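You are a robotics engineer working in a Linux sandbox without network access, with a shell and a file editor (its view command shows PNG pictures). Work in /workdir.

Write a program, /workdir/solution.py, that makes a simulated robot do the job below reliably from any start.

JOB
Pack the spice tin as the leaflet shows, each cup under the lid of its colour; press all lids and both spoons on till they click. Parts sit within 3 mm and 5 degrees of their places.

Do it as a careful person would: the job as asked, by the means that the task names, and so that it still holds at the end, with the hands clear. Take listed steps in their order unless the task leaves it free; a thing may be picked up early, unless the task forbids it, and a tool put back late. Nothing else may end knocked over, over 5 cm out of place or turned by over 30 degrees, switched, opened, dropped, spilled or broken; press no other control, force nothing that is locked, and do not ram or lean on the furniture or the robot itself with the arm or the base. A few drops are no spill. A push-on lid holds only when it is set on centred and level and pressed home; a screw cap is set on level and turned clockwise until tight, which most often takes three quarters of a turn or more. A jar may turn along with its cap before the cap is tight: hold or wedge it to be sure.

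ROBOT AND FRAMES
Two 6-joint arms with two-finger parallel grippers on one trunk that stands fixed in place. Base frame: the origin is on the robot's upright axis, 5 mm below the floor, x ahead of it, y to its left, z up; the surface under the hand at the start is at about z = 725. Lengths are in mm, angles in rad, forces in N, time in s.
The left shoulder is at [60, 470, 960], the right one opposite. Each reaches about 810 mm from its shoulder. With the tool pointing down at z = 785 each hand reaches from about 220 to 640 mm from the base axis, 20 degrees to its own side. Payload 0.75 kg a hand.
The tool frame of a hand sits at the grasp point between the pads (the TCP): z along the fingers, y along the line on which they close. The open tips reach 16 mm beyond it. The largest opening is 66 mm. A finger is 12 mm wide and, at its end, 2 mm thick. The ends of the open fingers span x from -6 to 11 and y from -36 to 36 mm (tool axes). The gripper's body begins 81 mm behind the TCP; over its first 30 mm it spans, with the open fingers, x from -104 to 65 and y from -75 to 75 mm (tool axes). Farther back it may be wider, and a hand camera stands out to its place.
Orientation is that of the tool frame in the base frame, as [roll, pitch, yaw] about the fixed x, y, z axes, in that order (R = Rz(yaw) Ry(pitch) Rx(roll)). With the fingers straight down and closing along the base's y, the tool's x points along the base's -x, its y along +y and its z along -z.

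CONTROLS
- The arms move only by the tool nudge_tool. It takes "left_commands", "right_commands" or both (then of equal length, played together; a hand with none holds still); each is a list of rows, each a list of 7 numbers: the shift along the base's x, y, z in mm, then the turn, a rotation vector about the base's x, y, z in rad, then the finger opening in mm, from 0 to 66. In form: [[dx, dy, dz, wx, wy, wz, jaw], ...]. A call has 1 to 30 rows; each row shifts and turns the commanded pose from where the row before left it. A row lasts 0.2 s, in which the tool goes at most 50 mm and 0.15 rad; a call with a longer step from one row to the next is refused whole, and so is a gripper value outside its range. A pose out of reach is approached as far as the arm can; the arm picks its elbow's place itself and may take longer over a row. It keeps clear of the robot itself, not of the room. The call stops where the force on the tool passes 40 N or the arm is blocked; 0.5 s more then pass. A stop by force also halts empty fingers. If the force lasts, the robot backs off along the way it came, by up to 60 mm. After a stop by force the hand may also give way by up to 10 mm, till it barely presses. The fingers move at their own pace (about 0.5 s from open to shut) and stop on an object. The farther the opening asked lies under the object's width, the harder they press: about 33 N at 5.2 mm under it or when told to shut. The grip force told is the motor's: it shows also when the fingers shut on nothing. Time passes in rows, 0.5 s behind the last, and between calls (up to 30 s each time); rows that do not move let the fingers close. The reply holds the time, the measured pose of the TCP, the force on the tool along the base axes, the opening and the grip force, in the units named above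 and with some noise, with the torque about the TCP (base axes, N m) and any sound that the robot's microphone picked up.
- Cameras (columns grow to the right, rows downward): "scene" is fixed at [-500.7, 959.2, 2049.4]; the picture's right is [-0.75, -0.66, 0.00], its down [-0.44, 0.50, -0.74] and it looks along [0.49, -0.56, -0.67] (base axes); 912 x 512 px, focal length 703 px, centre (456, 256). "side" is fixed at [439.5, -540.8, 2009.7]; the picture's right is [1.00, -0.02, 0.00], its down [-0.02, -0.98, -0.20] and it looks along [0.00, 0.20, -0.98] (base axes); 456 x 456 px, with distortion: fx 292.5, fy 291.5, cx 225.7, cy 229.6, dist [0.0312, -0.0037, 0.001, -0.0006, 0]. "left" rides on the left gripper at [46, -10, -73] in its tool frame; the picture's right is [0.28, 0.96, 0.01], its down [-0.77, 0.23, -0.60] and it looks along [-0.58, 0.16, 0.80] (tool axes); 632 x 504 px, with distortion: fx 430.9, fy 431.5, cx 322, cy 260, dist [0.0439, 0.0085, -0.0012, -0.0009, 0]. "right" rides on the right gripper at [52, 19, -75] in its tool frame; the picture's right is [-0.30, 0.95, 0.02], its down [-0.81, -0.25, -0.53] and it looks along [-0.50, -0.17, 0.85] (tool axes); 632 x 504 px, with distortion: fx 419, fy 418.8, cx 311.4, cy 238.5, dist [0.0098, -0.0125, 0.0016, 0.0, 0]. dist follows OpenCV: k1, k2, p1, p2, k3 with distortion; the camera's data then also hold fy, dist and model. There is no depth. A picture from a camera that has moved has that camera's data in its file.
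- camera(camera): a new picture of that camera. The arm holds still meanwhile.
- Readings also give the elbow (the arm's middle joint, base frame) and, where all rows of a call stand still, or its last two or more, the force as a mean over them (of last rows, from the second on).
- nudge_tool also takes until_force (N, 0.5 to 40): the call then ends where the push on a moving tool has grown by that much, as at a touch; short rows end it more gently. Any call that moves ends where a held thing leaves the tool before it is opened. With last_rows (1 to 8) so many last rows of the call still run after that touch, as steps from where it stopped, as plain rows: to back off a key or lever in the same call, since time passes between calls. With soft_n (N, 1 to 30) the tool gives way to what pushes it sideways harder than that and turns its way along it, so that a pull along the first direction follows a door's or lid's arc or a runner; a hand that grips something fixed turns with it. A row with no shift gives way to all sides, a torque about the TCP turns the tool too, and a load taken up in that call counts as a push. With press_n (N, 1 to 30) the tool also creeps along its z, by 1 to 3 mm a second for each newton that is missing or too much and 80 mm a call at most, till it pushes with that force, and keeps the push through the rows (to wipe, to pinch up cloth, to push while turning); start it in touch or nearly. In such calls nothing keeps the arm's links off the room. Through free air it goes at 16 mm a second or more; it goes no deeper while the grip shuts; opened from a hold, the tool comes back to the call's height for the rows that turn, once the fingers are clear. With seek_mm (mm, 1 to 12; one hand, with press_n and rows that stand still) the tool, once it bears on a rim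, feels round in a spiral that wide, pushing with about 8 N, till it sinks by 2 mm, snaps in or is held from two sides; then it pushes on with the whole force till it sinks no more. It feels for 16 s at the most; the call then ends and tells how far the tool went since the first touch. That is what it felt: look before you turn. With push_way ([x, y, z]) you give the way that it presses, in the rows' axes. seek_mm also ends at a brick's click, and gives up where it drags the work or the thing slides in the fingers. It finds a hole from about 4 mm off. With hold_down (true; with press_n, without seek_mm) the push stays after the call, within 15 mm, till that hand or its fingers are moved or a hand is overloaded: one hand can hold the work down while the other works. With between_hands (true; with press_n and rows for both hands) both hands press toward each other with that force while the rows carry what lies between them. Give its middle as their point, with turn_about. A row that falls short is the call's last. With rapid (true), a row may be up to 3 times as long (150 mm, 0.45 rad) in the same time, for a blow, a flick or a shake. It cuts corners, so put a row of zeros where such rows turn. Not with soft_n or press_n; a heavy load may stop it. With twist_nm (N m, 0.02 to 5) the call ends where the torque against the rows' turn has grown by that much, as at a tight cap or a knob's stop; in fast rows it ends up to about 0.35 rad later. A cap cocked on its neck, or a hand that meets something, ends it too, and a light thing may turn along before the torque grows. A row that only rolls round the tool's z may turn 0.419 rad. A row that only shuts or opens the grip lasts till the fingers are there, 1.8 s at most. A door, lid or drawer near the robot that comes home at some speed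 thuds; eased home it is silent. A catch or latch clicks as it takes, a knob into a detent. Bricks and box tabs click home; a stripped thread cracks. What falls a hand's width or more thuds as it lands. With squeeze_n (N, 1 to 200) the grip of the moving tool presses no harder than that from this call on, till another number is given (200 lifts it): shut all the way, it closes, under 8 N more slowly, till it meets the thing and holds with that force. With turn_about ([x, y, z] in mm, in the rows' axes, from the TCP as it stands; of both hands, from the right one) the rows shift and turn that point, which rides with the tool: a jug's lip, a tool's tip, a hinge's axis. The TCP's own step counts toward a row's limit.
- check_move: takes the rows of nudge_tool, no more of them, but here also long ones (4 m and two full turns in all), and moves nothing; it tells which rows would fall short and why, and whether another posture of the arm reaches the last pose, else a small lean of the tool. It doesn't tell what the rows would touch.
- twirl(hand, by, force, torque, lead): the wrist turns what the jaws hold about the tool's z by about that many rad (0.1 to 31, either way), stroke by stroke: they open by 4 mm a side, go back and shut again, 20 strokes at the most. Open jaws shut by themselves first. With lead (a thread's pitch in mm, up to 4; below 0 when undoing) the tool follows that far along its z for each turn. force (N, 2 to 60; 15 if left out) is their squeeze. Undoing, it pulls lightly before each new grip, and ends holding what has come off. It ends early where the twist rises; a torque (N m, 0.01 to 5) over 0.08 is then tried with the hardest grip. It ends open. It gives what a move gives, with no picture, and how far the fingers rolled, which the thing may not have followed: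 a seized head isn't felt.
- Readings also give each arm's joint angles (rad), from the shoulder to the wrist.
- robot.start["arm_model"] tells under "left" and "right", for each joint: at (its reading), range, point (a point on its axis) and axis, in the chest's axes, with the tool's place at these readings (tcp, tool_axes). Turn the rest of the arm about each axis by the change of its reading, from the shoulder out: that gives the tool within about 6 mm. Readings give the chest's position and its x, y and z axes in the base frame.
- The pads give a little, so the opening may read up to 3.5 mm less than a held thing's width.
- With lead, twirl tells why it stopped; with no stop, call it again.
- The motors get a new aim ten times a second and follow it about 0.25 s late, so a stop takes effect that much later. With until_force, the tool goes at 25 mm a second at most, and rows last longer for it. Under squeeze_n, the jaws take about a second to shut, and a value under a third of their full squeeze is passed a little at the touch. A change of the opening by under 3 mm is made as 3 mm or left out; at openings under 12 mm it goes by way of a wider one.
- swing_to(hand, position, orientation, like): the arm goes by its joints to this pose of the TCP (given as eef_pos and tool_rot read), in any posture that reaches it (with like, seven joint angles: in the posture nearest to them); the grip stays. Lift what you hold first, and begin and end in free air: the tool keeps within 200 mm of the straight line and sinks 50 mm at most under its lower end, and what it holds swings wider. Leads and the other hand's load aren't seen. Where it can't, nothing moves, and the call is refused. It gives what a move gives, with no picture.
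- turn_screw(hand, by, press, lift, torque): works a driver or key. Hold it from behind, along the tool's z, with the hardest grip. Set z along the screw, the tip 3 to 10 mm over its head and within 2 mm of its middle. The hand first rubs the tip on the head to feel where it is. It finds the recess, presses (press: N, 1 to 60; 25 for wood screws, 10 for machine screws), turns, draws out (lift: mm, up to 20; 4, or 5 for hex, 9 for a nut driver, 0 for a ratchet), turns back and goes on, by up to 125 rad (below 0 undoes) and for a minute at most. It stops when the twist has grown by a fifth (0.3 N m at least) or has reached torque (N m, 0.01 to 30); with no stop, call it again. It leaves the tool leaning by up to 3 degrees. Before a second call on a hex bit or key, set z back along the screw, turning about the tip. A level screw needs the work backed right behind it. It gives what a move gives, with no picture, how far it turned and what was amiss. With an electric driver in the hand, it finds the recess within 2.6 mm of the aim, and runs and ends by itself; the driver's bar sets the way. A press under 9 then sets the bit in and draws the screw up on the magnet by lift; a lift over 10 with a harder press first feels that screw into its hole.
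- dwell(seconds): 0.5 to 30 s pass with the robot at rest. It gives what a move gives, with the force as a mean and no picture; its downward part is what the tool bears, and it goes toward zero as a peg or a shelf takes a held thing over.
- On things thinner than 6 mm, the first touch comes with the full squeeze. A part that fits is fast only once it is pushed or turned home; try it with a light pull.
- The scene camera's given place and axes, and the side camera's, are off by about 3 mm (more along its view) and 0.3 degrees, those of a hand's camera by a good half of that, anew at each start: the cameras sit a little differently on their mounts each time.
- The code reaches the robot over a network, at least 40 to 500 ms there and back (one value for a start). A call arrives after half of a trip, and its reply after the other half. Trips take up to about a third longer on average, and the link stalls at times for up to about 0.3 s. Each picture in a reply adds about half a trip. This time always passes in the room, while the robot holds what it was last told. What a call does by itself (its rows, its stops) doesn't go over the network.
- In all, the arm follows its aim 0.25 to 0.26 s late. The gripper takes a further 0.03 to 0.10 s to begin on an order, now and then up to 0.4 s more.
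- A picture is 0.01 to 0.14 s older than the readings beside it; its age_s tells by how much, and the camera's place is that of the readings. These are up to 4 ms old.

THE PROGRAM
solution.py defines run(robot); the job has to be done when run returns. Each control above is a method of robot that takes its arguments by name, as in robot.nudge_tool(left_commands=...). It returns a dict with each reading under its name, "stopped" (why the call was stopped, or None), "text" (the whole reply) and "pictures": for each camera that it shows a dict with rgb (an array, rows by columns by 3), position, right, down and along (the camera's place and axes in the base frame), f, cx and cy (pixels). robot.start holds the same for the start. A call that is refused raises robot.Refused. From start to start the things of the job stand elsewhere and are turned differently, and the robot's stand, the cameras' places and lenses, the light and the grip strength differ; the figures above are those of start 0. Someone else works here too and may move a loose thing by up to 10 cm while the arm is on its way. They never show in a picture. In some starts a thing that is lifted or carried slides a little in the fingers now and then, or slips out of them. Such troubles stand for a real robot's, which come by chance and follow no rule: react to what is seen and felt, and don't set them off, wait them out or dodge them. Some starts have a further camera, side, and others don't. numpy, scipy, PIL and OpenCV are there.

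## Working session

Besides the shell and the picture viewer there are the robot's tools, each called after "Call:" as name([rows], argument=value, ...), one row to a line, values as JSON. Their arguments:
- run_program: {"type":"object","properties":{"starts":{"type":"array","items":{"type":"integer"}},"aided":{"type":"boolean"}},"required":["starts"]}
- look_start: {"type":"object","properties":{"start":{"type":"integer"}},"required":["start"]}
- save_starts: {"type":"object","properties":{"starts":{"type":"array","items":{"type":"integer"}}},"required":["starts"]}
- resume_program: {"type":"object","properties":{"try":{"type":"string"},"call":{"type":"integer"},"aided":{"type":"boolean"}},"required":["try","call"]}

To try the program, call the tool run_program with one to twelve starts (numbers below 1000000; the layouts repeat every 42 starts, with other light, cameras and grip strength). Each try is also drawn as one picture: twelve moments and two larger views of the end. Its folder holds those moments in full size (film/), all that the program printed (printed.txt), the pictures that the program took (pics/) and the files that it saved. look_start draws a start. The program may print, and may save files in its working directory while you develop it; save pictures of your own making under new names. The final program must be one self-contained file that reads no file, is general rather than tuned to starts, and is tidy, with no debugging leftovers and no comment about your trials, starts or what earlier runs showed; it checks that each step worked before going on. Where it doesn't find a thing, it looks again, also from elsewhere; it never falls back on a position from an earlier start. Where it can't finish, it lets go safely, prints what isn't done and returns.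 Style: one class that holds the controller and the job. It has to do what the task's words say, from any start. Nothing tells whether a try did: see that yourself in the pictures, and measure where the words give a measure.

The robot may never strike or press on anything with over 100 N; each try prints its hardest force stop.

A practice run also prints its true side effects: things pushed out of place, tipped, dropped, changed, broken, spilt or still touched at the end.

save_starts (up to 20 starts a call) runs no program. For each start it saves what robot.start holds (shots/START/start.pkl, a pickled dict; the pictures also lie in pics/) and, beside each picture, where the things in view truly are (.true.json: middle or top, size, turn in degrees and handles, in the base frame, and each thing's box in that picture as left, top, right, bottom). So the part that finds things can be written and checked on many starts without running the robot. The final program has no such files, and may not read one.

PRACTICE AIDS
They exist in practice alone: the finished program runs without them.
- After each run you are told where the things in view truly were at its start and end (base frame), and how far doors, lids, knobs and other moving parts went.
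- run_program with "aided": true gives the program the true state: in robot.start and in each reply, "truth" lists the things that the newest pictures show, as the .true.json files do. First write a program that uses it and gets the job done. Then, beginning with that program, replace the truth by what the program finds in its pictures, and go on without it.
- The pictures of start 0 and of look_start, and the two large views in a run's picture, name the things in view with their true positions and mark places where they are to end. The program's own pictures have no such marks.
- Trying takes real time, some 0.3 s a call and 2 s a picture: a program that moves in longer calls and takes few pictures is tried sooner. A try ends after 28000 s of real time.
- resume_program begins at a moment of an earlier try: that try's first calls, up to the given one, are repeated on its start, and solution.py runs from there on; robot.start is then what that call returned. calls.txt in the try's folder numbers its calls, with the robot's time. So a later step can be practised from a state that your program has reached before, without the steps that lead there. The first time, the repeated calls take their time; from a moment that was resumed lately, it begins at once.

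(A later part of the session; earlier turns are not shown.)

```bash
cd /workdir && wc -l src/*.py && cat src/a_head.py src/b_geom.py src/e_parts.py
```

```text
   44 src/a_head.py
  235 src/b_geom.py
  104 src/c_calib.py
  180 src/d_vision.py
   68 src/e_parts.py
  134 src/g_control.py
  170 src/h_see.py
  165 src/i_plan.py
  251 src/j_skills.py
  101 src/k_job.py
 1452 total
"""Packs the spice tin with two soft arms that are guided by their hand cameras."""
from itertools import product

import cv2
import numpy as np
from scipy import sparse
from scipy.optimize import linear_sum_assignment
from scipy.sparse.csgraph import connected_components
from scipy.spatial import ConvexHull, cKDTree
from scipy.spatial.transform import Rotation

HANDS = ("right", "left")
JOINTS = [0, 1, 3, 4, 5, 6]  # the readings list a seventh joint that cannot move
UP = np.array([0.0, 0.0, 1.0])
OPEN = 66.0
REACH = 590.0  # of the wrist from the shoulder
EASY_REACH = 570.0  # beyond this, the joints' friction reads as nearly enough force to stop the arm
HIGH = 1085.0  # a tool at this height clears everything on the table
STAND = (182.0, 815.0, 28.0)  # the robot's own plate: its front edge, middle height and half thickness
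DETOUR = 4.0  # what setting a part down on its way costs, in the planner's measure of awkwardness
SHIFT = 90.0  # the farthest that the tin is drawn toward the arms
HOPELESS = 150.0  # a carry that costs more is not tried
STIFFNESS = 1000.0 * np.array([200, 265, 400, 150, 100, 100])  # of the joints, in N mm a radian
PLAY = np.array([1.5, 0.8, 0.8, 3.0, 0.8, 3.0]) / 1000  # how far each joint moves till its friction has built up
BENDS = np.array([0, 1, 1, 0, 1, 0])  # the joints that bear the arm's weight
STEERS = np.array([1, 0, 0, 0, 1, 0])  # the joints that give way most readily to a level push
TIP = np.array([3.0, 0.0, 16.5])  # the point between the fingertips, in tool axes
# Sections of a finger: z, its edges in x, and its faces in y from half the opening.
FINGER = np.array([[16.5, -2.0, 8.0, 0.15, 2.3], [-38.5, -21.5, 19.3, 5.5, 25.5],
                   [-49.0, -25.5, 30.0, 6.5, 27.5], [-61.0, -29.0, 30.0, 7.0, 28.0]])


class Record:
    """A bundle of named values."""

    def __init__(self, **values):
        self.__dict__.update(values)

    def but(self, **changes):
        return Record(**{**vars(self), **changes})


def cheapest(choices):
    return min(choices, key=lambda choice: choice.cost)


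# ---------------------------------------------------------------- geometry

def turn(vector):
    """Rotation matrix of a rotation vector."""
    return cv2.Rodrigues(np.asarray(vector, float))[0]


def turn_of(matrix):
    """Rotation vector of a rotation matrix."""
    return Rotation.from_matrix(matrix).as_rotvec()


def norm(a):
    return np.linalg.norm(a, axis=-1)


def excess(vector, limit):
    """What a vector has beyond a given length."""
    return vector * (1 - limit / max(norm(vector), limit))


def wrap(angle):
    return (angle + np.pi) % (2 * np.pi) - np.pi


def way(angle):
    """Level unit vectors for headings."""
    return np.stack([np.cos(angle), np.sin(angle), np.zeros(np.shape(angle))], -1)


def heading_of(vector):
    return np.arctan2(vector[..., 1], vector[..., 0])


def tool_axes(heading, lean):
    """Fingers down with their tips swung by lean toward heading; they close level, across it."""
    return turn(UP * heading) @ turn([0, -lean, 0]) @ np.diag([-1.0, 1.0, -1.0])


def forward(arm, q):
    """Tool place, tool axes and Jacobian at the joint angles q."""
    R, t = np.eye(3), np.zeros(3)
    axes, points = np.empty((6, 3)), np.empty((6, 3))
    for i, (axis, point, angle) in enumerate(zip(arm.hinges, arm.points, q - arm.q0)):
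        axes[i], points[i] = R @ axis, R @ point + t
        R = R @ turn(axis * angle)
        t = points[i] - R @ point
    p = R @ arm.p0 + t
    return p, R @ arm.R0, np.vstack([np.cross(axes, p - points).T, axes.T])


def inverse(arm, p, R, seed, any_heading=False):
    """Joint angles near the seed that come closest to the tool pose."""
    q, weight = seed.copy(), np.array([1, 1, 1, 300, 300, 0.0 if any_heading else 150.0])
    for _ in range(80):
        at, axes, J = forward(arm, q)
        rest = R @ axes.T
        miss = np.r_[p - at, rest[2, 1], -rest[2, 0], np.arctan2(rest[1, 0] - rest[0, 1], rest[0, 0] + rest[1, 1])]
        J = J * weight[:, None]
        step = np.linalg.solve(J.T @ J + 30 * np.eye(6), J.T @ (miss * weight) + 5 * (seed - q))
        q = np.clip(q + step / max(1, np.abs(step).max() / 0.25), *arm.limits)
        if norm(step) < 1e-4:
            break
    return q


def posture(arm, p, R):
    """Rough joint angles for a tool pose, with the elbow up and the forearm unrolled."""
    wrist = p - arm.tool_length * R[:, 2] - arm.shoulder
    heading, rise = heading_of(wrist), np.arcsin(wrist[2] / norm(wrist))
    bend = np.arccos(min(norm(wrist) / arm.span, 0.99))
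    dip = np.arctan2(-R[2, 2], R[:, 2] @ way(heading))
    return np.array([arm.side * heading, np.pi / 2 - bend - rise - arm.straight, arm.straight + 2 * bend, 0,
                     dip - bend + rise, arm.side * wrap(heading + np.pi / 2 - heading_of(R[:, 1]))])


def bearing(arm, place):
    return heading_of(place - arm.shoulder)


def stretch(arm, p, R):
    """How far the wrist lies from the shoulder at a tool pose."""
    return norm(p - arm.tool_length * R[..., 2] - arm.shoulder)


def in_reach(arm, p, R, reach=EASY_REACH):
    """A tool place, drawn toward the shoulder as far as the arm needs."""
    for _ in range(200):
        if stretch(arm, p, R) > reach:
            p = p - 2 * way(bearing(arm, p))
    return p


def holds(arm):
    """Whether a load still keeps the fingers from where they were sent."""
    return arm.load is not None and arm.width - arm.jaw > 2.5


def load_place(arm):
    return arm.p + arm.axes @ arm.hold


def gaze(arm, spot, height, swing, lean):
    """A tool pose at a given height whose camera has the spot in sight, beside the fingers."""
    axes = tool_axes(bearing(arm, spot) + swing * arm.side, lean)
    ray, eye = axes @ arm.eye_axes @ [0, -0.2, 1], axes @ arm.eye
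    place = spot + ray * (height + eye[2] - spot[2]) / ray[2] - eye
    place[0] = max(place[0], 260)
    return in_reach(arm, place, axes), axes


def lead(arm, q, sense):
    """How far each joint's aim lies ahead of the joint while it moves in the given sense."""
    lever = np.abs(forward(arm, q)[2][2]) / 500
    friction = np.array([0.0025, 0.004 + 0.015 * lever[1], 0.004, 0.002, 0.003, 0.0015])
    return sense * friction - lever * [0, 0.024, 0.011, 0, 0, 0]


def arm_of(start, hand):
    """The record of one arm: its model, its calibration and what it was last told."""
    model, chest = start["arm_model"][hand], np.array(start["chest position"])
    axes = np.array(model["axis"])[JOINTS]
    arm = Record(hand=hand, q0=np.array(model["at"])[JOINTS], hinges=axes / norm(axes)[:, None],
                 points=np.array(model["point"])[JOINTS] + chest, p0=np.array(model["tcp"]) + chest,
                 R0=turn(turn_of(np.array(model["tool_axes"]).T)),
                 limits=np.array(model["range"])[JOINTS].T + [[0.02], [-0.02]])
    arm.shoulder, elbow, wrist = arm.points[[1, 2, 4]]
    arm.side = -np.sign(arm.shoulder[1])  # the left arm mirrors the right one
    upper, fore = elbow - arm.shoulder, wrist - elbow
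    arm.straight = arm.q0[2] - np.arccos(upper @ fore / norm(upper) / norm(fore))
    arm.limits[0, 2] = arm.straight + 0.25
    arm.span, arm.tool_length = norm(upper) + norm(fore), norm(arm.p0 - wrist)
    place, lens = camera_pose(start["pictures"][hand])
    arm.eye, arm.eye_axes = arm.R0.T @ (place - arm.p0), arm.R0.T @ lens
    arm.errors = np.zeros(12)  # joint zeros, then the camera's shift and turn on its bracket
    arm.q, arm.aim, arm.sense = arm.q0.copy(), arm.q0.copy(), np.zeros(6)
    arm.spare, arm.doubt = np.zeros(6), 3.0  # the lead that the model misses, and how little that is known
    arm.jaw, arm.width, arm.load, arm.parked = OPEN, OPEN, None, False
    return arm


def joints_of(arm, reply):
    """The joint readings, sharpened by the finer reading of the tool's place."""
    q = np.array(reply[arm.hand + "_joint angles"])[JOINTS]
    p, R, J = forward(arm, q)
    read = Rotation.from_euler("xyz", reply[arm.hand + "_tool_rot"]).as_matrix()
    weight = np.repeat([1 / 0.1, 1 / 0.0006], 3)
    miss, J = np.r_[reply[arm.hand + "_eef_pos"] - p, turn_of(read @ R.T)] * weight, J * weight[:, None]
    return q + np.linalg.solve(J.T @ J + np.eye(6) / 0.0006 ** 2, J.T @ miss)


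# ---------------------------------------------------------------- cameras

def camera_pose(picture):
    axes = np.c_[picture["right"], picture["down"], picture["along"]]
    return np.array(picture["position"], float), turn(turn_of(axes))


def view_of(picture, arm):
    """A hand's picture, freed of distortion, with the joint angles at which it was taken."""
    f, rgb = picture["f"], np.ascontiguousarray(picture["rgb"])
    K = np.array([[f, 0, picture["cx"]], [0, picture.get("fy", f), picture["cy"]], [0, 0, 1]], float)
    maps = cv2.initUndistortRectifyMap(K, np.array(picture.get("dist", np.zeros(5)), float), None, K,
                                       rgb.shape[1::-1], cv2.CV_32FC1)
    inside = np.pad(np.ones(np.subtract(rgb.shape[:2], 6), np.uint8), 3)
    view = Record(rgb=cv2.remap(rgb, *maps, cv2.INTER_CUBIC, borderMode=cv2.BORDER_REPLICATE).astype(np.float32),
                  clear=cv2.remap(inside, *maps, cv2.INTER_NEAREST) & inside,
                  K=K, arm=arm, slop=np.zeros(6), q=arm.q.copy(), width=arm.width)
    place, lens = camera_pose(picture)
    p, R, J = forward(arm, view.q)
    axes = lens @ arm.eye_axes.T
    weight = np.repeat([1 / 0.1, 1 / 0.0004], 3)
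    miss, J = np.r_[place - axes @ arm.eye - p, turn_of(axes @ R.T)] * weight, J * weight[:, None]
    view.q += np.linalg.solve(J.T @ J + np.eye(6) / 0.001 ** 2, J.T @ miss)
    pose_view(view)
    return view


def pose_view(view):
    """Puts the tool and the camera of a view where the calibration says that they were."""
    arm = view.arm
    p, axes, view.J = forward(arm, view.q + arm.errors[:6])
    view.p, view.axes = p + view.slop[:3], turn(view.slop[3:]) @ axes
    eye, lens = bracket(arm)
    view.C, view.R = view.p + view.axes @ eye, view.axes @ lens


def bracket(arm):
    """The calibrated place and axes of a hand's camera in its tool frame."""
    twist = turn(arm.errors[9:])
    return twist @ arm.eye + arm.errors[6:9], twist @ arm.eye_axes


def project(view, points):
    local = (points - view.C) @ view.R @ view.K.T
    return np.clip(local[..., :2] / np.maximum(local[..., 2:], 1.0), -20000, 20000)


def hide(view, corners, margin):
    """Marks what a convex body covers in a view as not to be looked at."""
    hull = cv2.convexHull(project(view, corners).round().astype(np.int32))
    cv2.fillConvexPoly(view.clear, hull, 0)
    cv2.polylines(view.clear, [hull], True, 0, 2 * margin + 1)


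def finger_corners(opening):
    """Corners by finger, section and corner, in tool axes."""
    return np.array([[[(x, side * (y + opening / 2), cut[0]) for x in cut[1:3] for y in cut[3:]]
                      for cut in FINGER] for side in (-1, 1)])


def hand_points(opening):
    """Points on the fingers and on the gripper's body, in tool axes."""
    corners = finger_corners(opening)
    corners = np.concatenate([corners, corners[:, :, 1::2].mean(2, keepdims=True)], 2)
    shares = np.linspace(0, 1, 14)[:, None, None, None] ** 1.3
    fingers = corners[:, 0] + shares * (corners[:, 1] - corners[:, 0])
    body = [(x, y * half, z) for x, half, z in ((70, 38, -55), (38, 80, -65), (0, 80, -65), (-38, 80, -65), (-108, 40, -70))
            for y in (-1, -0.5, 0, 0.5, 1)]
    return np.vstack([fingers.reshape(-1, 3), corners[:, 2:].reshape(-1, 3), body])


def hide_fingers(view, margin):
    for finger in finger_corners(view.width) @ view.axes.T + view.p:
        for i in range(len(finger) - 1):
            hide(view, np.vstack(finger[i:i + 2]), margin)


def sample(view, pixels):
    """Colours at a grid of pixels, and which of them are in sight."""
    pixels = pixels.astype(np.float32)
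    return (cv2.remap(view.rgb, pixels, None, cv2.INTER_LINEAR, borderMode=cv2.BORDER_REPLICATE),
            cv2.remap(view.clear, pixels, None, cv2.INTER_NEAREST) > 0)


# ---------------------------------------------------------------- the parts at their usual size

def kind_of(radius, height, mark, outline=None, step=1.0, headings=(0.0,), **more):
    """mark: the level edges that are searched for; outline: all edges that are fitted."""
    return Record(radius=radius, height=height, mark=mark, outline=mark if outline is None else outline,
                  step=step, headings=headings, **more)


def grip_of(x, height, ahead, width, room, headings=np.arange(24) * np.pi / 12, tilts=(0.0,)):
    """Where the fingertips hold, how far they go ahead as they lean, their opening there and what frees them."""
    axes = [[turn([tilt, 0, 0]) @ tool_axes(heading, lean) for lean in LEANS] for tilt, heading in product(tilts, headings)]
    return Record(x=x, height=height, ahead=ahead, width=width, room=room, axes=np.array(axes))


def drum(radius, foot, top, x=0.0):
    """The corners of an upright cylinder."""
    return np.vstack([ring(radius, z, x=x)[:, :3] for z in (foot, top)])


# patch: where the colour is read; solids: upright cylinders as x, radius and top; opaque: convex pieces;
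# entry: how far a part sinks into its place; grips: the first one serves to pack it.
LEANS = np.arange(-0.42, 0.85, 0.06)
BORE = 83.2
RING = 55.3  # from the tin's middle to that of an outer cup
CLIP = 49.6  # from the glass lid's middle to that of a clip
CLIPS = np.vstack([box(-6.7, 6.7, y - 1.4, y + 1.4, 18.4, 4.0)
                   for y in (-CLIP - 5.85, -CLIP + 5.85, CLIP - 5.85, CLIP + 5.85)])
FRAME = [np.array([radius * way(angle + step) + UP * z for radius in (73, 92) for step in (0, np.pi / 12) for z in (8, 14)])
         for angle in np.arange(24) * np.pi / 12]
HANDLE = np.vstack([line((-35, -3.85, 10), (8, -3.85, 10), 9.2), line((8, 3.85, 10), (-35, 3.85, 10), 9.2),
                    line((-36, 3.3, 10), (-36, -3.3, 10), 9.2, 1.0)])
TIN = kind_of(86.5, 58.0, ring(85.8, 57.2), np.vstack([ring(85.8, 57.2), ring(BORE, 57.2)]), 2.0,
              patch=ring(30.0, 3.0), solids=[(0, 86.5, 58.0)])
CUP = kind_of(26.8, 36.0, ring(24.1, 36.0), np.vstack([ring(24.1, 36.0), ring(26.8, 36.0)]),
              patch=ring(9.0, 27.0), solids=[(0, 26.8, 36.0)], opaque=[drum(26.8, 0, 36)],
              entry=36.0, grips=[grip_of(0, 25.5, 4, 53.6, 7)])
LID = kind_of(26.5, 19.0, ring(26.5, 7.0), np.vstack([ring(26.45, 7.3, 1.0), ring(6.3, 18.4)]),
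              patch=ring(20.0, 7.3), solids=[(0, 26.5, 7.3), (0, 6.5, 19.0)], opaque=[drum(26.5, 0, 7.3)],
              entry=4.0, grips=[grip_of(0, 8, 4, 13, 14)])
GLASS = kind_of(91.0, 35.0, np.vstack([ring(73.0, 14.0), ring(88.2, 14.0)]),
                np.vstack([ring(73.0, 14.0), ring(88.2, 14.0), ring(11.8, 33.7, 19.5), CLIPS]), 2.0,
                patch=ring(80.0, 14.0), solids=[(0, 91.0, 14.0), (0, 12.0, 35.0)], opaque=FRAME + [drum(12, 14, 35)],
                entry=10.0, grips=[grip_of(0, 19, 6, 24, 14)])
GLASS_CLIPS = kind_of(60.0, 18.4, CLIPS, headings=np.arange(0, np.pi, 0.025))
SPOON = kind_of(36.0, 10.5, np.vstack([HANDLE, ring(11.9, 10.5, x=24), ring(9.8, 10.5, x=24)]),
                headings=np.arange(0, 2 * np.pi, 0.04), patch=line((-33, 0, 10), (10, 0, 10)),
                solids=[(24, 12.0, 10.5)] + [(x, 4.5, 10.0) for x in range(-32, 12, 6)],
                opaque=[drum(12, 0, 10.5, 24), np.vstack([HANDLE[:, :3], HANDLE[:, :3] * [1, 1, 0]])],
                entry=4.5, grips=[grip_of(-16.5, 2.2, 2, 8, 12, (0, np.pi)),
                                  grip_of(-4, 4.5, 2, 8, 12, (0, np.pi), (-0.42, -0.2, 0, 0.2, 0.42))])
CUP_TRAY = kind_of(170.0, 14.0, np.vstack([box(-d, d, -d - 10, d + 10, 14.0, pitch=4.0) for d in (108, 112)]),
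                   step=4.0, headings=np.arange(-0.7, 0.7, 0.025), half=np.array([116.0, 126.0]))
LID_TRAY = kind_of(240.0, 14.0, np.vstack([box(-d, d, -d - 94, d + 94, 14.0, pitch=4.0) for d in (108, 112)]),
                   step=4.0, headings=np.arange(-0.7, 0.7, 0.02), half=np.array([115.0, 209.0]))

# The leaflet's order: the middle, then counter-clockwise from under a clip.
COLOURS = ("white", "yellow", "black", "red", "green", "orange", "brown")
CUP.colours = np.log(15.0 + np.array([(222, 217, 203), (209, 144, 14), (66, 51, 42), (158, 43, 27),
                                      (123, 141, 72), (174, 82, 30), (125, 93, 53)]))
LID.colours = np.log(15.0 + np.array([(219, 216, 199), (216, 183, 51), (74, 72, 66), (174, 68, 48),
                                      (85, 143, 82), (215, 122, 49), (141, 104, 70)]))
TRAY_FLOOR = 4.0
TIN_FLOOR = 4.0
LID_SEAT = 31.3  # a closed lid's foot above its cup's
GLASS_SEAT = 48.0  # the closed glass lid's foot above the tin's
SPOON_SEAT = 14.0  # a clipped spoon's foot above the glass lid's
```

```bash
cd /workdir && cat src/g_control.py src/h_see.py
```

```text
class Trouble(Exception):
    """A step did not work out."""


class Packer:
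    """Moves the arms, keeps track of the parts and packs the tin."""

    def __init__(self, robot):
        self.robot = robot
        self.arms = self.right, self.left = [arm_of(robot.start, hand) for hand in HANDS]
        self.views, self.parts, self.trays, self.clicks = [], [], [], 0
        self.heading = 0.0  # from the tin's middle to the first cup of the ring
        self.read(robot.start)

    # ------------------------------------------------------------ the controller

    def read(self, reply):
        for arm in self.arms:
            arm.q, arm.width = joints_of(arm, reply), reply[arm.hand + "_gripper_width"]
            arm.p, arm.axes, arm.J = forward(arm, arm.q + arm.errors[:6])
            arm.force = np.array(reply[arm.hand + "_ft_force"])
        self.listen(reply)

    def listen(self, reply):
        self.clicks += any(sound in str(reply.get("heard")) for sound in ("snap", "click"))
        return reply

    def send(self, arm, aims):
        """Leads the commanded pose through the given joint angles."""
        rows, (p, R, _) = [], forward(arm, arm.aim)
        for aim in aims:
            at, axes, _ = forward(arm, aim)
            step = np.r_[at - p, turn_of(axes @ R.T)]
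            parts = 1 + int(max(norm(step[:3]) / 49, norm(step[3:]) / 0.145))
            rows += [(step / parts).tolist() + [float(arm.jaw)]] * parts
            p, R = at, axes
        arm.aim, arm.parked = aims[-1], False
        for first in range(0, len(rows), 30):
            reply = self.robot.nudge_tool(**{arm.hand + "_commands": rows[first:first + 30]})
            self.read(reply)
            if reply["stopped"]:
                arm.aim, arm.sense, arm.doubt = arm.q + lead(arm, arm.q, 0), np.zeros(6), 3.0
                raise Trouble(f"the {arm.hand} arm was stopped: {reply['stopped']}")

    def follow(self, arm, path, rest=1):
        """Moves along joint angles, leading each joint by what its friction holds it back."""
        aims, q, gain = [], arm.q, arm.doubt / (1 + arm.doubt)
        spare = arm.spare + gain * (arm.aim - q - lead(arm, q, arm.sense) - arm.spare)
        arm.sense, arm.doubt = BENDS * arm.sense, gain + 0.1 + np.abs(path[-1] - q)[:3].max() / 0.06
        for goal in path:
            arm.sense = np.clip(arm.sense + (goal - q) / PLAY, -1, 1)
            arm.spare = spare * np.exp(-np.abs(goal - arm.q) / (0.05 + 0.2 * BENDS))
            aims.append(goal + lead(arm, goal, arm.sense) + arm.spare)
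            q = goal
        self.send(arm, aims + aims[-1:] * rest)

    def move(self, arm, *legs, rest=1):
        """Goes in straight lines through legs of place, axes and millimetres a row."""
        path, q = [], arm.q + arm.errors[:6]
        for place, axes, pace in legs:
            p, R, _ = forward(arm, q)
            goal = inverse(arm, place, axes, q if norm(place - p) + 200 * norm(turn_of(axes @ R.T)) < 120
                           else posture(arm, place, axes))
            count = 1 + int(max(norm(place - p), 300 * np.abs(goal - q)[3:].max()) / pace)
            for share in np.arange(1, count) / count:
                tilt = turn(share * np.cross(R[:, 2], axes[:, 2])) @ R
                path.append(inverse(arm, p + share * (place - p), tilt, q + share * (goal - q), any_heading=True))
            path.append(goal)
            q = goal
        self.follow(arm, [q - arm.errors[:6] for q in path], rest)
        if norm(arm.p - place) > 30:
            raise Trouble(f"the {arm.hand} arm fell short")

    def set_jaws(self, arm, opening):
        rows = 2 + int(abs(opening - arm.width) / 25)
        arm.jaw = min(opening, OPEN)
        self.send(arm, [arm.aim] * rows)

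    def guide(self, arm, point, goal, axes, heights, tolerance):
        """Lets a point that rides with the tool down by stages, lining it up over a goal on the way.

        It stops where something holds it up. Returns where the point has got to, from the goal.
        """
        miss = arm.p + arm.axes @ point - goal
        for height in heights:
            drop = miss[2] - height
            if drop < 0.7:
                continue
            askew, pace = norm(turn_of(axes @ arm.axes.T)) > 0.025 * tolerance, np.clip(drop / 3, 2, 12)
            if askew or norm(miss[:2]) > tolerance or arm.sense[1] < 1:
                R = axes if askew else arm.axes
                self.move(arm, (goal + UP * height - R @ point, R, pace))
            else:
                p, R, _ = forward(arm, arm.aim)
                depths = np.r_[np.arange(pace, drop, pace), drop, drop]
                self.send(arm, [inverse(arm, p - UP * depth, R, arm.aim) for depth in depths])
            miss = arm.p + arm.axes @ point - goal
            if miss[2] > height + 3.5:
                arm.doubt = 0.0
                break
        return miss

    def rise(self, arm, height):
        """Lifts the tool, slowly and straight at first."""
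        self.move(arm, (arm.p + UP * min(height, 12), arm.axes, 4),
                  (in_reach(arm, arm.p + UP * height, arm.axes, REACH), arm.axes, 20))

    def travel(self, arm, place, axes):
        """Goes to a pose over the top of the work, with the other arm out of the way."""
        self.park(self.arms[arm is self.right])
        level, pace = (self.table + 90, 32) if arm.load else (HIGH if arm.parked else self.table + 150, 45)
        legs = [(in_reach(arm, p * [1, 1, 0] + UP * level, R), R, pace)
                for p, R in ((arm.p, arm.axes), (place, axes)) if p[2] < level - 10]
        self.move(arm, *legs, (in_reach(arm, place, axes), axes, pace))

    def park(self, arm):
        if not arm.parked:
            heading = 0.45 * arm.side
            self.move(arm, (in_reach(arm, arm.p * [1, 1, 0] + UP * HIGH, arm.axes), arm.axes, 45),
                      (arm.shoulder * [1, 1, 0] + 300 * way(heading) + UP * HIGH, tool_axes(heading, 0), 45))
            arm.parked = True

    def synchronise(self, arm):
        """Sets the commanded pose, which cannot be read, to a known one."""
        aim = arm.q + lead(arm, arm.q, arm.sense)
        p, R, _ = forward(arm, aim)
        try:
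            self.read(self.robot.swing_to(hand=arm.hand, position=p.tolist(), like=np.insert(aim, 2, 0).tolist(),
                                          orientation=Rotation.from_matrix(R).as_euler("xyz").tolist()))
            arm.aim = aim
        except self.robot.Refused:
            pass

    # ------------------------------------------------------------ seeing

    def look(self, arm):
        view = view_of(self.listen(self.robot.camera(camera=arm.hand))["pictures"][arm.hand], arm)
        hide_fingers(view, 8)
        return view

    def sweep(self, arm, gazes):
        """Takes a picture for each spot, height, swing and lean."""
        views, arm.jaw = [], OPEN
        for spot, height, swing, lean in gazes:
            self.attempt(self.travel, arm, *gaze(arm, np.r_[spot[:2], self.table], height, swing, lean))
            views.append(self.look(arm))
        return views

    @staticmethod
    def outside(tray, places):
        return (np.abs((places - tray.at) @ tray.axes)[..., :2] - tray.half).max(-1)

    def search(self, views, kind, middle, half, count, rough=False):
        """Things of a kind that stand at about the height of middle, with their edges fitted."""
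        found = detect(views, kind, self.size, middle, half, count)
        for thing in found:
            near = nearest_views(views, thing)
            if kind is GLASS:
                thing.axes = (detect(near, GLASS_CLIPS, self.size, thing.at, 3) + [thing])[0].axes
            slack = [1.5, 1.5, 2.5 if rough else 1, 0, 0, 0.02, 0.012 if rough else 0.002]
            thing.support, thing.seen = fit(near, thing, slack, tin=self.tin if self.in_tin(thing) else None)
            thing.colour, thing.packed = colour_of(near, thing), False
        return [thing for thing in found if thing.support + thing.score > 0.9 and thing.seen > 0.25]

    def in_tin(self, thing):
        return thing.kind in (CUP, LID) and norm((thing.at - self.tin.at)[:2]) < BORE * self.size

    def find_tin_and_trays(self, side):
        """Looks over the whole table from high up."""
        for arm in self.arms:
            self.views += self.sweep(arm, [((x, -arm.side * y), HIGH, side * swing, lean) for x, y, swing, lean in (
                (400, 470, -0.6, -0.3), (560, 450, 0.5, -0.1), (560, 270, -0.8, 0.0), (380, 280, 0.9, -0.3),
                (370, 80, -0.5, -0.2), (540, 60, 0.4, 0.1), (450, -120, -0.3, 0.15))])
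        calibrate(self.arms, self.views)
        tins = [tin for z in range(696, 745, 8) for size in np.arange(0.9, 1.11, 0.025)
                for tin in detect(self.views, TIN, size, np.array([450.0, -70.0, z]), 320)]
        self.tin = max(tins, key=lambda tin: tin.score, default=None)
        if not tins or self.tin.score < 0.4:
            raise Trouble("the tin was not found")
        fit(nearest_views(self.views, self.tin), self.tin, [2, 2, 4, 0, 0, 0, 0.02], TIN.mark)
        self.table, self.size = self.tin.at[2], self.tin.size
        self.trays = (detect(self.views, CUP_TRAY, 1.0, self.tin.at + [0, -250, 0], 200)
                      + detect(self.views, LID_TRAY, self.size, self.tin.at + [0, 330, 0], 220))
        if len(self.trays) < 2:
            raise Trouble("the trays were not found")

    def find_parts(self, side):
        """Looks at the work from closer by, calibrates the arms on it and names the parts."""
        tin, cups, lids = self.tin.at, self.trays[0].at, self.trays[1].at + 90 * self.trays[1].axes[:, 1]
        for arm, own, other in ((self.left, lids, tin), (self.right, cups, (tin + lids) / 2)):
            self.views += self.sweep(arm, [(spot, self.table + height, side * swing, lean) for spot, height, swing, lean in (
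                (other, 230, 0.3, 0.45), (tin, 150, -0.2, 0.5), (tin, 190, 0.8, 0.1), ((tin + own) / 2, 170, -1.1, 0.0),
                ((tin + own) / 2, 200, 1.3, -0.25), (own, 150, 0.0, 0.3), (own, 170, -0.7, -0.25), (own, 200, 0.7, -0.1))])
        points = calibrate(self.arms, self.views)
        fit(nearest_views(self.views, self.tin), self.tin, [3, 3, 3, 0, 0, 0, 0.01], TIN.mark)
        self.table = self.tin.at[2]
        cups, lids, glass, spoons = [
            self.search(self.views, kind, np.r_[self.trays[kind is not CUP].at[:2], self.table + TRAY_FLOOR], half, count, True)
            for kind, half, count in ((CUP, 260, 9), (LID, 330, 9), (GLASS, 240, 1), (SPOON, 330, 2))]
        if min(len(cups), len(lids)) < 7 or len(glass + spoons) < 3:
            raise Trouble(f"only {len(cups)} cups, {len(lids + glass)} lids and {len(spoons)} spoons were found")
        self.cups, self.lids = sort_by_colour(cups, CUP.colours), sort_by_colour(lids, LID.colours)
        self.glass, self.spoons = glass[0], spoons
        self.parts = self.cups + self.lids + glass + spoons
        self.size = np.median([thing.size for thing in self.cups + self.lids + glass * 7])
        names = [f"{colour} {what}" for what in ("cup", "lid") for colour in COLOURS]
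        for thing, name in zip(self.parts + [self.tin], names + ["glass lid", "first spoon", "second spoon", "tin"]):
            thing.name, thing.size, thing.packed = name, self.size, thing is self.tin
            near = nearest_views(self.views, thing)
            fit(near, thing, [0.7, 0.7, 0.7, 0, 0, 0.005, 0])
            thing.colour = colour_of(near, thing)
        self.table = self.tin.at[2]
        for tray in self.trays:
            tray.at[2] = self.table
            fit_tray(self.views, tray)
        self.area = work_area(self.views, self.tin.at, self.trays)
        apart = np.min([self.outside(tray, points) for tray in self.trays] + [norm((points - tin)[:, :2]) - 100], 0)
        tall = points[:, 2] > self.table + np.where(apart > 0, 15, 80)
        self.clutter = cKDTree(points[tall & (points[:, 2] < HIGH - 50)])

    def survey(self):
        self.table = 720.0
        for arm in self.arms:
            self.park(arm)
            self.synchronise(arm)
        for step in (self.find_tin_and_trays, self.find_parts):
            try:
                step(1)
            except Trouble:
                step(-0.6)

    def nearest_arm(self, place):
        return min(self.arms, key=lambda arm: norm(place - arm.shoulder))

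    def sightings(self, views, thing, middle, half):
        """Whatever has a thing's shape within half of middle, but for the parts that are known to be there."""
        return [found for found in self.search(views, thing.kind, middle, half, 1 + min(int(half / 15), 9))
                if all(norm(other.at - found.at) > 20 for other in self.parts
                       if other is not thing and other.kind is thing.kind)]

    def has_colour(self, found, thing):
        """Whether the colour of a sighting is nearer to a thing's than to that of any other cup or lid."""
        def apart(other):
            change = found.colour - other.colour
            return norm(change - 0.7 * change.mean())

        rivals = [other for other in self.cups + self.lids if other.kind is thing.kind and not other.packed]
        return apart(thing) <= min([0.45] + [apart(other) for other in rivals])

    def adopt(self, thing, found):
        """Sets a thing on a sighting. The tin takes along what is packed in it."""
        for other in self.parts:
            if thing is self.tin and other.packed:
                other.at = other.at + found.at - thing.at
        flip = thing.kind is GLASS and found.axes[:, 0] @ thing.axes[:, 0] < 0
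        thing.at, thing.axes = found.at, found.axes @ turn(UP * np.pi * flip)

    def locate(self, views, thing):
        """Sets a thing where the views show it, close to where it is thought to be. True if it is there."""
        for found in self.sightings(views, thing, thing.at, 12):
            self.adopt(thing, found)
            return True
        return False

    def find_again(self, views, thing, spot):
        """Sets a thing where the views show it, anywhere around a spot. True if it is there."""
        levels = [self.table] if thing is self.tin else [self.table + 3, max(self.goals(thing)[0].at[2] + 2, self.table + 39)]
        found = [found for level in levels for found in self.sightings(views, thing, np.r_[spot[:2], level], 220)
                 if found.score + found.support > 1.05 and (thing is self.tin or self.has_colour(found, thing))]
        if found:
            self.adopt(thing, max(found, key=lambda found: found.score + found.support))
        return bool(found)

    def seek(self, thing):
        """Looks for a thing that is not where it was: near by at first, then all over the work."""
        views = []
        for spot in [thing.at, self.tin.at] + [tray.at for tray in self.trays]:
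            views += self.sweep(self.nearest_arm(spot), [(spot, self.table + 260, swing, 0.1) for swing in (-0.7, 0.7)])
            if self.find_again(views, thing, spot):
                break
        else:
            raise Trouble(f"the {thing.name} was not found")
        for other in self.parts:
            if not (other.packed or other is thing or norm(other.at - spot) > 170 or self.locate(views, other)):
                self.find_again(views, other, spot)

    def see_load(self, arm):
        """Measures how the load sits in the fingers. Returns the view, with the load masked out, and if it was seen."""
        view, thing = self.look(arm), arm.load
        if not holds(arm):
            raise Trouble(f"the {thing.name} slipped from the fingers")
        eye, lens = bracket(arm)
        trials = [thing.but(at=arm.hold - slide * view.axes[2], axes=arm.hold_axes) for slide in (0, 0, 4, 8)]
        for doubt, trial in enumerate(trials):
            slack = np.array([1.3, 0.7, 1.5, 0.015, 0.04, 0.015, 0]) * (2 if doubt else 1)
            trial.cost = 0.02 * doubt - fit([view.but(C=eye, R=lens)], trial, slack)[0]
        best = cheapest(trials)
        if best.cost < -0.5:
            arm.hold, arm.hold_axes = best.at, best.axes
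        for piece in thing.kind.opaque:
            hide(view, view.p + (arm.hold + thing.size * piece @ arm.hold_axes.T) @ view.axes.T, 4)
        return view, best.cost < -0.5
```

```bash
cd /workdir && cat src/j_skills.py src/k_job.py
```

```text
    # ------------------------------------------------------------ the places in the tin

    def slot(self, index):
        """Where the foot of a cup belongs."""
        outward = way(self.heading + (index - 1) * np.pi / 3) * (index > 0)
        return self.tin.at + self.size * (UP * TIN_FLOOR + RING * outward)

    def gap_for(self, thing, place):
        """The spot near its place where a cup or a lid best passes its neighbours and the wall."""
        spots, radius = place + np.mgrid[-4:4.1:0.2, -4:4.1:0.2, 0:1].reshape(3, -1).T, thing.kind.radius * self.size
        room = [BORE * self.size - radius - norm((spots - self.tin.at)[:, :2])]
        room += [norm((spots - other.at)[:, :2]) - 2 * radius for other in self.parts if other.packed and other.kind is thing.kind]
        return spots[np.argmin((np.maximum(1.6 - np.array(room), 0) ** 2).sum(0) + 0.2 * norm(spots - place) ** 2)]

    def clips(self, glass):
        """The sites of the two spoons on the glass lid."""
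        axes = glass.axes @ turn(UP * np.pi * (glass.axes[:, 1] @ way(self.heading) > 0))
        return [Record(at=glass.at + self.size * axes @ [0, y, SPOON_SEAT], axes=axes, packed=True) for y in (-CLIP, CLIP)]

    def base_of(self, thing):
        """What a part is set on."""
        return self.cups[self.lids.index(thing)] if thing.kind is LID else self.glass if thing.kind is SPOON else self.tin

    def goals(self, thing):
        """The sites at which a part counts as packed."""
        if thing.kind is SPOON:
            return [self.clips(self.glass)[self.spoons.index(thing)]]
        if thing.kind is GLASS:
            return [Record(at=self.tin.at + UP * GLASS_SEAT * self.size, axes=turn(UP * (self.heading + angle)), packed=True)
                    for angle in (-np.pi / 2, np.pi / 2)]
        place = self.slot(self.cups.index(thing)) if thing.kind is CUP else self.base_of(thing).at + UP * LID_SEAT * self.size
        return [Record(at=self.gap_for(thing, place), axes=np.eye(3), packed=True)]

    def tops(self):
        """What shows of each packed cup: its lid, or else the cup."""
        return [lid if lid.packed else cup for cup, lid in zip(self.cups, self.lids) if cup.packed]

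    def see_tin(self, views):
        """Fits the tin with what is packed to close views, as a whole and one by one. Returns the things found."""
        shown = [self.glass] if self.glass.packed else [self.tin] + self.tops()
        outline = np.vstack([np.c_[edges[:, :3] @ thing.axes.T + (thing.at - self.tin.at) / self.size,
                                   edges[:, 3:6] @ thing.axes.T, edges[:, 6]]
                             for thing in shown for edges in [thing.kind.outline]])
        whole = Record(at=np.r_[self.tin.at[:2], self.table], axes=np.eye(3), size=self.size)
        support, seen = fit(views, whole, [2.5, 2.5, 1, 0, 0, 0, 0], outline, whole)
        found = {}
        for thing in shown:
            trial = thing.but(at=thing.at + whole.at - self.tin.at)
            if np.greater(fit(views, trial, [1.5, 1.5, 0, 0, 0, 0.02, 0], tin=whole), (0.65, 0.3)).all():
                found[thing] = trial
        if shown[0] not in found and (support < (0.55 if len(found) < 2 else 0.42) or seen * len(outline) < 30):
            return []
        for thing, trial in [(self.tin, whole), *found.items()]:
            self.adopt(thing, trial)
        for cup, lid in zip(self.cups, self.lids):
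            if lid.packed:
                cup.at = lid.at - UP * LID_SEAT * self.size
        turns = [wrap(heading_of(cup.at - self.tin.at) - heading_of(self.slot(i) - self.tin.at))
                 for i, cup in enumerate(self.cups) if i and cup.packed]
        self.heading += np.mean(turns or 0)
        return [self.tin, *found]

    # ------------------------------------------------------------ handling the parts

    def inspect(self, arm, thing, tips, axes):
        """Finds a thing from a short way back along the fingers."""
        place, arm.jaw = tips - axes @ [-5, 0, 60 + thing.kind.radius], OPEN
        self.travel(arm, place, axes)
        self.synchronise(arm)
        views = [self.look(arm)]
        if not (thing in self.see_tin(views) if thing.packed else self.locate(views, thing)):
            before = thing.at
            self.seek(self.tin if thing.packed else thing)
            if norm(thing.at - before) > 5:
                raise Trouble(f"the {thing.name} was moved")
            self.travel(arm, place, axes)
        return views

    def reach_for(self, arm, thing, axes, tips, opening):
        """Brings the fingertips straight down to a place on a thing."""
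        top, place, arm.jaw = thing.at[2] + thing.kind.height * self.size - tips[2], tips - axes @ TIP, opening
        self.move(arm, (in_reach(arm, place + UP * (top + 30), axes, REACH), axes, 20), (place + UP * (top + 11), axes, 8))
        miss = self.guide(arm, TIP, tips, axes, (top + 6, top + 2, 3, 0), 1.0)
        if miss[2] > 2 or norm(miss[:2]) > 3:
            self.rise(arm, 40)
            raise Trouble(f"the fingers did not get down to the {thing.name}")

    def drag_tin(self, goal):
        """Hooks the shut fingers inside the tin's rim and draws it along."""
        tin, onward = self.tin, way(heading_of(goal - self.tin.at))
        hook = self.size * (66 * onward + 48 * UP)
        arm, axes = self.best_poke(tin.at + hook, tin)
        self.inspect(arm, tin, tin.at + hook * UP, axes)
        self.reach_for(arm, tin, axes, tin.at + hook, 0)
        shift = (goal - tin.at) * [1, 1, 0]
        self.move(arm, (arm.p + shift + 9 * onward, axes, 4))
        self.adopt(tin, Record(at=tin.at + shift, axes=tin.axes))
        self.move(arm, (arm.p - 5 * onward + UP * 3, axes, 3), (arm.p + UP * 40, axes, 10))
        self.seek(tin)

    def grasp(self, thing, carry):
        arm, grip, axes, expected = carry.arm, carry.grip, carry.take, thing.axes
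        self.inspect(arm, thing, self.grip_point(grip, thing, axes) + axes @ [20, 0, -15] * (thing.kind is SPOON), axes)
        if thing.kind in (GLASS, SPOON):
            change = heading_of((thing.axes @ expected.T)[:, 0])
            if abs(change) > 0.15:
                raise Trouble(f"the {thing.name} has turned")
            axes = turn(UP * change) @ axes
        width = grip.width * self.size
        self.reach_for(arm, thing, axes, *self.opening_for(thing, width, self.grip_point(grip, thing, axes), axes))
        self.set_jaws(arm, max(width - 9, 0))
        arm.load, arm.grip = thing, grip
        arm.hold, arm.hold_axes = arm.axes.T @ (thing.at - arm.p) * [1, 0, 1], axes.T @ thing.axes
        if not holds(arm) or abs(arm.width - width) > 5:
            self.release(arm, thing)
            raise Trouble(f"the fingers missed the {thing.name}")

    def hold_pose(self, arm, site, axes):
        """The tool's axes, near the given ones, at which its load stands as at the site."""
        level = site.axes @ arm.hold_axes.T
        if arm.load.kind in (CUP, LID):
            level = turn(UP * (heading_of(axes[:, 1]) - heading_of(level[:, 1]))) @ level
        return level

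    def vantage(self, arm, view, site, place, axes):
        """The tool place near the given one from which a site shows best past the load in the view."""
        base = self.base_of(arm.load)
        edge = base.at + base.size * base.kind.outline[:, :3] @ base.axes.T
        edge = edge[norm((edge - site.at)[:, :2]) < (55 if base is self.glass else np.inf)]
        places = place + np.mgrid[-130:131:10, -130:131:10, 0:1].reshape(3, -1).T
        seen = sample(view, project(view, (edge - places[:, None]) @ axes @ view.axes.T + view.p))[1].mean(1)
        costs = self.pose_costs(arm, places + axes @ TIP, np.tile(axes, (len(places), 1, 1)), arm.width, arm.load)
        costs = np.minimum(costs, 500) + 0.3 * np.maximum(self.overhang(places + axes @ arm.hold) + 20, 0)
        costs += 10 * (norm(places - arm.p) < 30)
        return places[np.argmax(np.minimum(seen, 0.85) - 0.002 * norm(places - place) - costs / 20)]

    def bring(self, carry):
        """Carries the load over its site. Returns the site as a close look shows it, and the tool's axes for it."""
        arm, site, thing = carry.arm, carry.site, carry.arm.load
        height = max(self.tin.at[2] + TIN.height * self.size + (50 if thing.kind is SPOON else 22), site.at[2] + 45)
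        self.rise(arm, height - load_place(arm)[2])
        place = np.r_[site.at[:2], height] - carry.leave @ arm.hold
        if site.packed:
            place = self.vantage(arm, self.see_load(arm)[0], site, place, carry.leave)
        self.travel(arm, place, carry.leave)
        view, seen = self.see_load(arm)
        if site.packed:
            if not seen:
                raise Trouble(f"the {thing.name} sits askew in the fingers")
            if not self.see_tin([view]):
                raise Trouble("the tin is not where it was")
            site = min(self.goals(thing), key=lambda goal: norm(goal.at - site.at) + np.abs(goal.axes - site.axes).sum())
        axes = self.hold_pose(arm, site, carry.leave)
        if stretch(arm, site.at - axes @ arm.hold, axes) > REACH + 3:
            raise Trouble(f"the {thing.name} cannot be set down as it is held")
        inward = (self.tin.at - site.at) * [0.06, 0.06, 0] * (site.packed and thing.kind is not SPOON)
        self.move(arm, (in_reach(arm, np.r_[site.at[:2], height - 8] + inward - axes @ arm.hold, axes, REACH), axes, 15))
        self.guide(arm, arm.hold, site.at + inward * 0.7, axes, [thing.kind.entry * self.size * site.packed + 12], 1.0)
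        return site, axes

    def line_up(self, arm, site, axes):
        """Lets the load down till it is just over its site and in line with it. Returns how far it has yet to sink."""
        entry = arm.load.kind.entry * self.size
        for tolerance in (0.8, 1.0, 1.3, 2.0):
            miss = self.guide(arm, arm.hold, site.at + UP * entry, axes, (9, 6.5, 4, 2), 0.5)
            if norm(miss[:2]) < tolerance and miss[2] < 4:
                return entry
            self.move(arm, (arm.p + UP * 16, axes, 5), (arm.p + UP * 10, axes, 3))
        raise Trouble(f"the {arm.load.name} could not be lined up")

    def sink_cup(self, arm, site, axes):
        """Lowers a cup to the tin's floor or, between others, till the fingertips are just over their rims."""
        cup, entry = arm.load, self.line_up(arm, site, axes)
        before = arm.hold_axes[:, 2]
        if (self.guide(arm, arm.hold, site.at, axes, [entry - 8], 2.0)[2] > entry - 4
                or not self.see_load(arm)[1] or norm(arm.hold_axes[:, 2] - before) > 0.1):
            raise Trouble(f"the {cup.name} caught on its neighbours")
        tips = ((finger_corners(arm.width) - arm.hold) @ axes[2]).min()
        least = (entry + 1 - tips) * (len(self.tops()) > 1)
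        self.guide(arm, arm.hold, self.slot(self.cups.index(cup)), axes, least + np.array([9, 6, 3, 0]), 0.6)

    def press(self, arm, point, goal, clicks):
        """Bears down harder and harder, keeping a point that rides with the tool over the goal, till there is a click."""
        slack, arm.doubt = arm.aim - arm.q, 0.0
        for _ in range(18):
            if self.clicks > clicks or arm.force[2] > 32:
                break
            lever = arm.axes @ point
            J = arm.J[:3] + np.cross(arm.J[3:].T, lever).T
            step = 0.7 * np.linalg.pinv(J[:2] * STEERS) @ excess((goal - arm.p - lever)[:2], 0.3) - 3 * J[2] / STIFFNESS
            step[2] -= 100 * excess(arm.force[:2], 10) @ way(bearing(arm, arm.p))[:2] / STIFFNESS[2]
            self.send(arm, [arm.aim + step] * 2)
        self.send(arm, [arm.q + slack] * 2)

    def settle(self, arm, tolerance):
        """Lifts a cup that is held by its lid just off the floor and eases it to its slot."""
        slot, axes, floor = self.slot(self.lids.index(arm.load)), arm.axes, arm.p[2]
        for _ in range(5):
            self.move(arm, (np.r_[(slot - axes @ arm.hold)[:2], floor + 1.8], axes, 2))
            if arm.p[2] > floor + 0.5 and norm((load_place(arm) - slot)[:2]) < tolerance:
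                break

    def release(self, arm, site):
        thing, arm.load = arm.load, None
        thing.at, thing.axes, thing.packed = np.r_[load_place(arm)[:2], site.at[2]], site.axes, site.packed
        self.set_jaws(arm, arm.grip.width * self.size + arm.grip.room)
        self.rise(arm, 40)

    def push_in(self, spoon, clicks):
        """Presses with shut fingertips on the middle of a spoon that lies loose in its clip."""
        top = UP * (SPOON.height * self.size + 2)
        arm, axes = self.best_poke(spoon.at + top, spoon)
        self.see_tin(self.inspect(arm, spoon, spoon.at + top, axes))
        clip = self.goals(spoon)[0]
        if norm((spoon.at - clip.at)[:2]) > 2.2:
            raise Trouble(f"the {spoon.name} lies off its place")
        lowest_edge = axes[:, 0] * np.clip(-50 * axes[2, 0], -5, 5)
        self.reach_for(arm, spoon, axes, clip.at + top - lowest_edge, 0)
        self.attempt(self.press, arm, TIP, clip.at - lowest_edge, clicks)
        self.rise(arm, 40)

    def click_home(self, arm, site, axes):
        """Sets a lid or a spoon on its site and presses it till it clicks."""
        thing, clicks = arm.load, self.clicks
        self.line_up(arm, site, axes)
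        self.guide(arm, arm.hold, site.at, axes, [1.0], 2.0)
        if thing.kind is SPOON:
            self.release(arm, site.but(packed=False))
            if self.clicks == clicks:
                self.attempt(self.push_in, thing, clicks)
        else:
            self.attempt(self.press, arm, arm.hold, site.at, clicks)
        if self.clicks == clicks:
            raise Trouble(f"the {thing.name} did not click")
        thing.packed = True

    def put(self, carry):
        arm, thing = carry.arm, carry.arm.load
        site, axes = self.bring(carry)
        if not site.packed:
            if self.guide(arm, arm.hold, site.at, axes, (4, -1), 3.0)[2] > 7:
                raise Trouble(f"something is in the way of the {thing.name}")
        elif thing.kind is CUP:
            self.sink_cup(arm, site, axes)
        else:
            self.click_home(arm, site, axes)
            if thing.kind is LID:
                self.attempt(self.settle, arm, 1.2)
        if arm.load:
            self.release(arm, site)

    # ------------------------------------------------------------ the job

    def attempt(self, step, *values):
        """Runs a step. False if it met with trouble."""
        try:
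            step(*values)
        except Trouble as trouble:
            self.trouble = trouble
            return False
        return True

    def draw_tin_near(self):
        for _ in range(3):
            place = self.place_for_tin()
            if self.glass.packed or norm(place - self.tin.at) < 8:
                return
            self.attempt(self.drag_tin, place)

    def set_aside(self, back):
        """Puts the load back where it was taken, or else on a free spot, or else on whatever is under it."""
        arm = back.arm
        for spot in [back.site.at, *self.resting_spots(arm.load, arm, arm)]:
            if holds(arm):
                self.attempt(self.put, back.but(site=back.site.but(at=spot)))
        site = back.site.but(at=np.r_[load_place(arm)[:2], self.table])
        if holds(arm):
            self.attempt(self.guide, arm, arm.hold, site.at, arm.axes, range(120, -1, -4), 3.0)
        if arm.load:
            self.release(arm, site)

    def transfer(self, thing):
        """Brings a part to its place, or a stage nearer to it."""
        self.draw_tin_near()
        carry = cheapest(self.plans(thing, self.goals(thing)))
        if carry.cost > HOPELESS:
            raise Trouble(f"the {thing.name} cannot be reached")
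        self.grasp(thing, carry)
        back = carry.but(site=thing.but(), leave=carry.arm.axes)
        for _ in range(3):
            if holds(carry.arm):
                self.attempt(self.put, carry)
        if carry.arm.load:
            self.set_aside(back)
            self.review()
            self.seek(thing)
        elif thing.packed and thing.kind is CUP and thing not in self.review([0.0]) and thing not in self.review():
            thing.packed = False
            self.seek(thing)

    def pack(self, things):
        for thing in things:
            for _ in range(7):
                if not thing.packed:
                    self.attempt(self.transfer, thing)
            if not thing.packed:
                raise self.trouble

    def look_at_tin(self, swings=(-0.4, 0.4)):
        return self.sweep(self.nearest_arm(self.tin.at), [(self.tin.at, self.table + 175, swing, 0.25) for swing in swings])

    def review(self, swings=(-0.4, 0.4)):
        """Looks the tin over. Returns the things found."""
        found = self.see_tin(self.look_at_tin(swings))
        if not found:
            self.seek(self.tin)
            found = self.see_tin(self.look_at_tin())
        return found

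    def straighten(self, lid):
        carry = cheapest(self.best_carry(lid, *[self.grip_costs(arm, lid, lid)] * 2) for arm in self.arms)
        self.grasp(lid, carry)
        self.attempt(self.settle, carry.arm, 0.8)
        self.release(carry.arm, lid)

    def tidy(self):
        """Eases cups that stand off their places back to them."""
        for _ in range(6):
            self.review()
            misses = [norm((cup.at - self.slot(i))[:2]) for i, cup in enumerate(self.cups)]
            if max(misses) < 1.7:
                return
            self.attempt(self.straighten, self.lids[np.argmax(misses)])

    def run(self):
        try:
            self.survey()
            self.draw_tin_near()
            self.choose_heading()
            self.pack(self.cups + self.lids)
            self.tidy()
            self.pack([self.glass] + self.spoons)
        except Trouble as trouble:
            left = ", ".join(thing.name for thing in self.parts if not thing.packed)
            print(f"Stopped because {trouble}. Not packed: {left or 'all parts'}.")
        for arm in sorted(self.arms, key=lambda arm: arm.parked):
            self.attempt(self.park, arm)


def run(robot):
    Packer(robot).run()
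```

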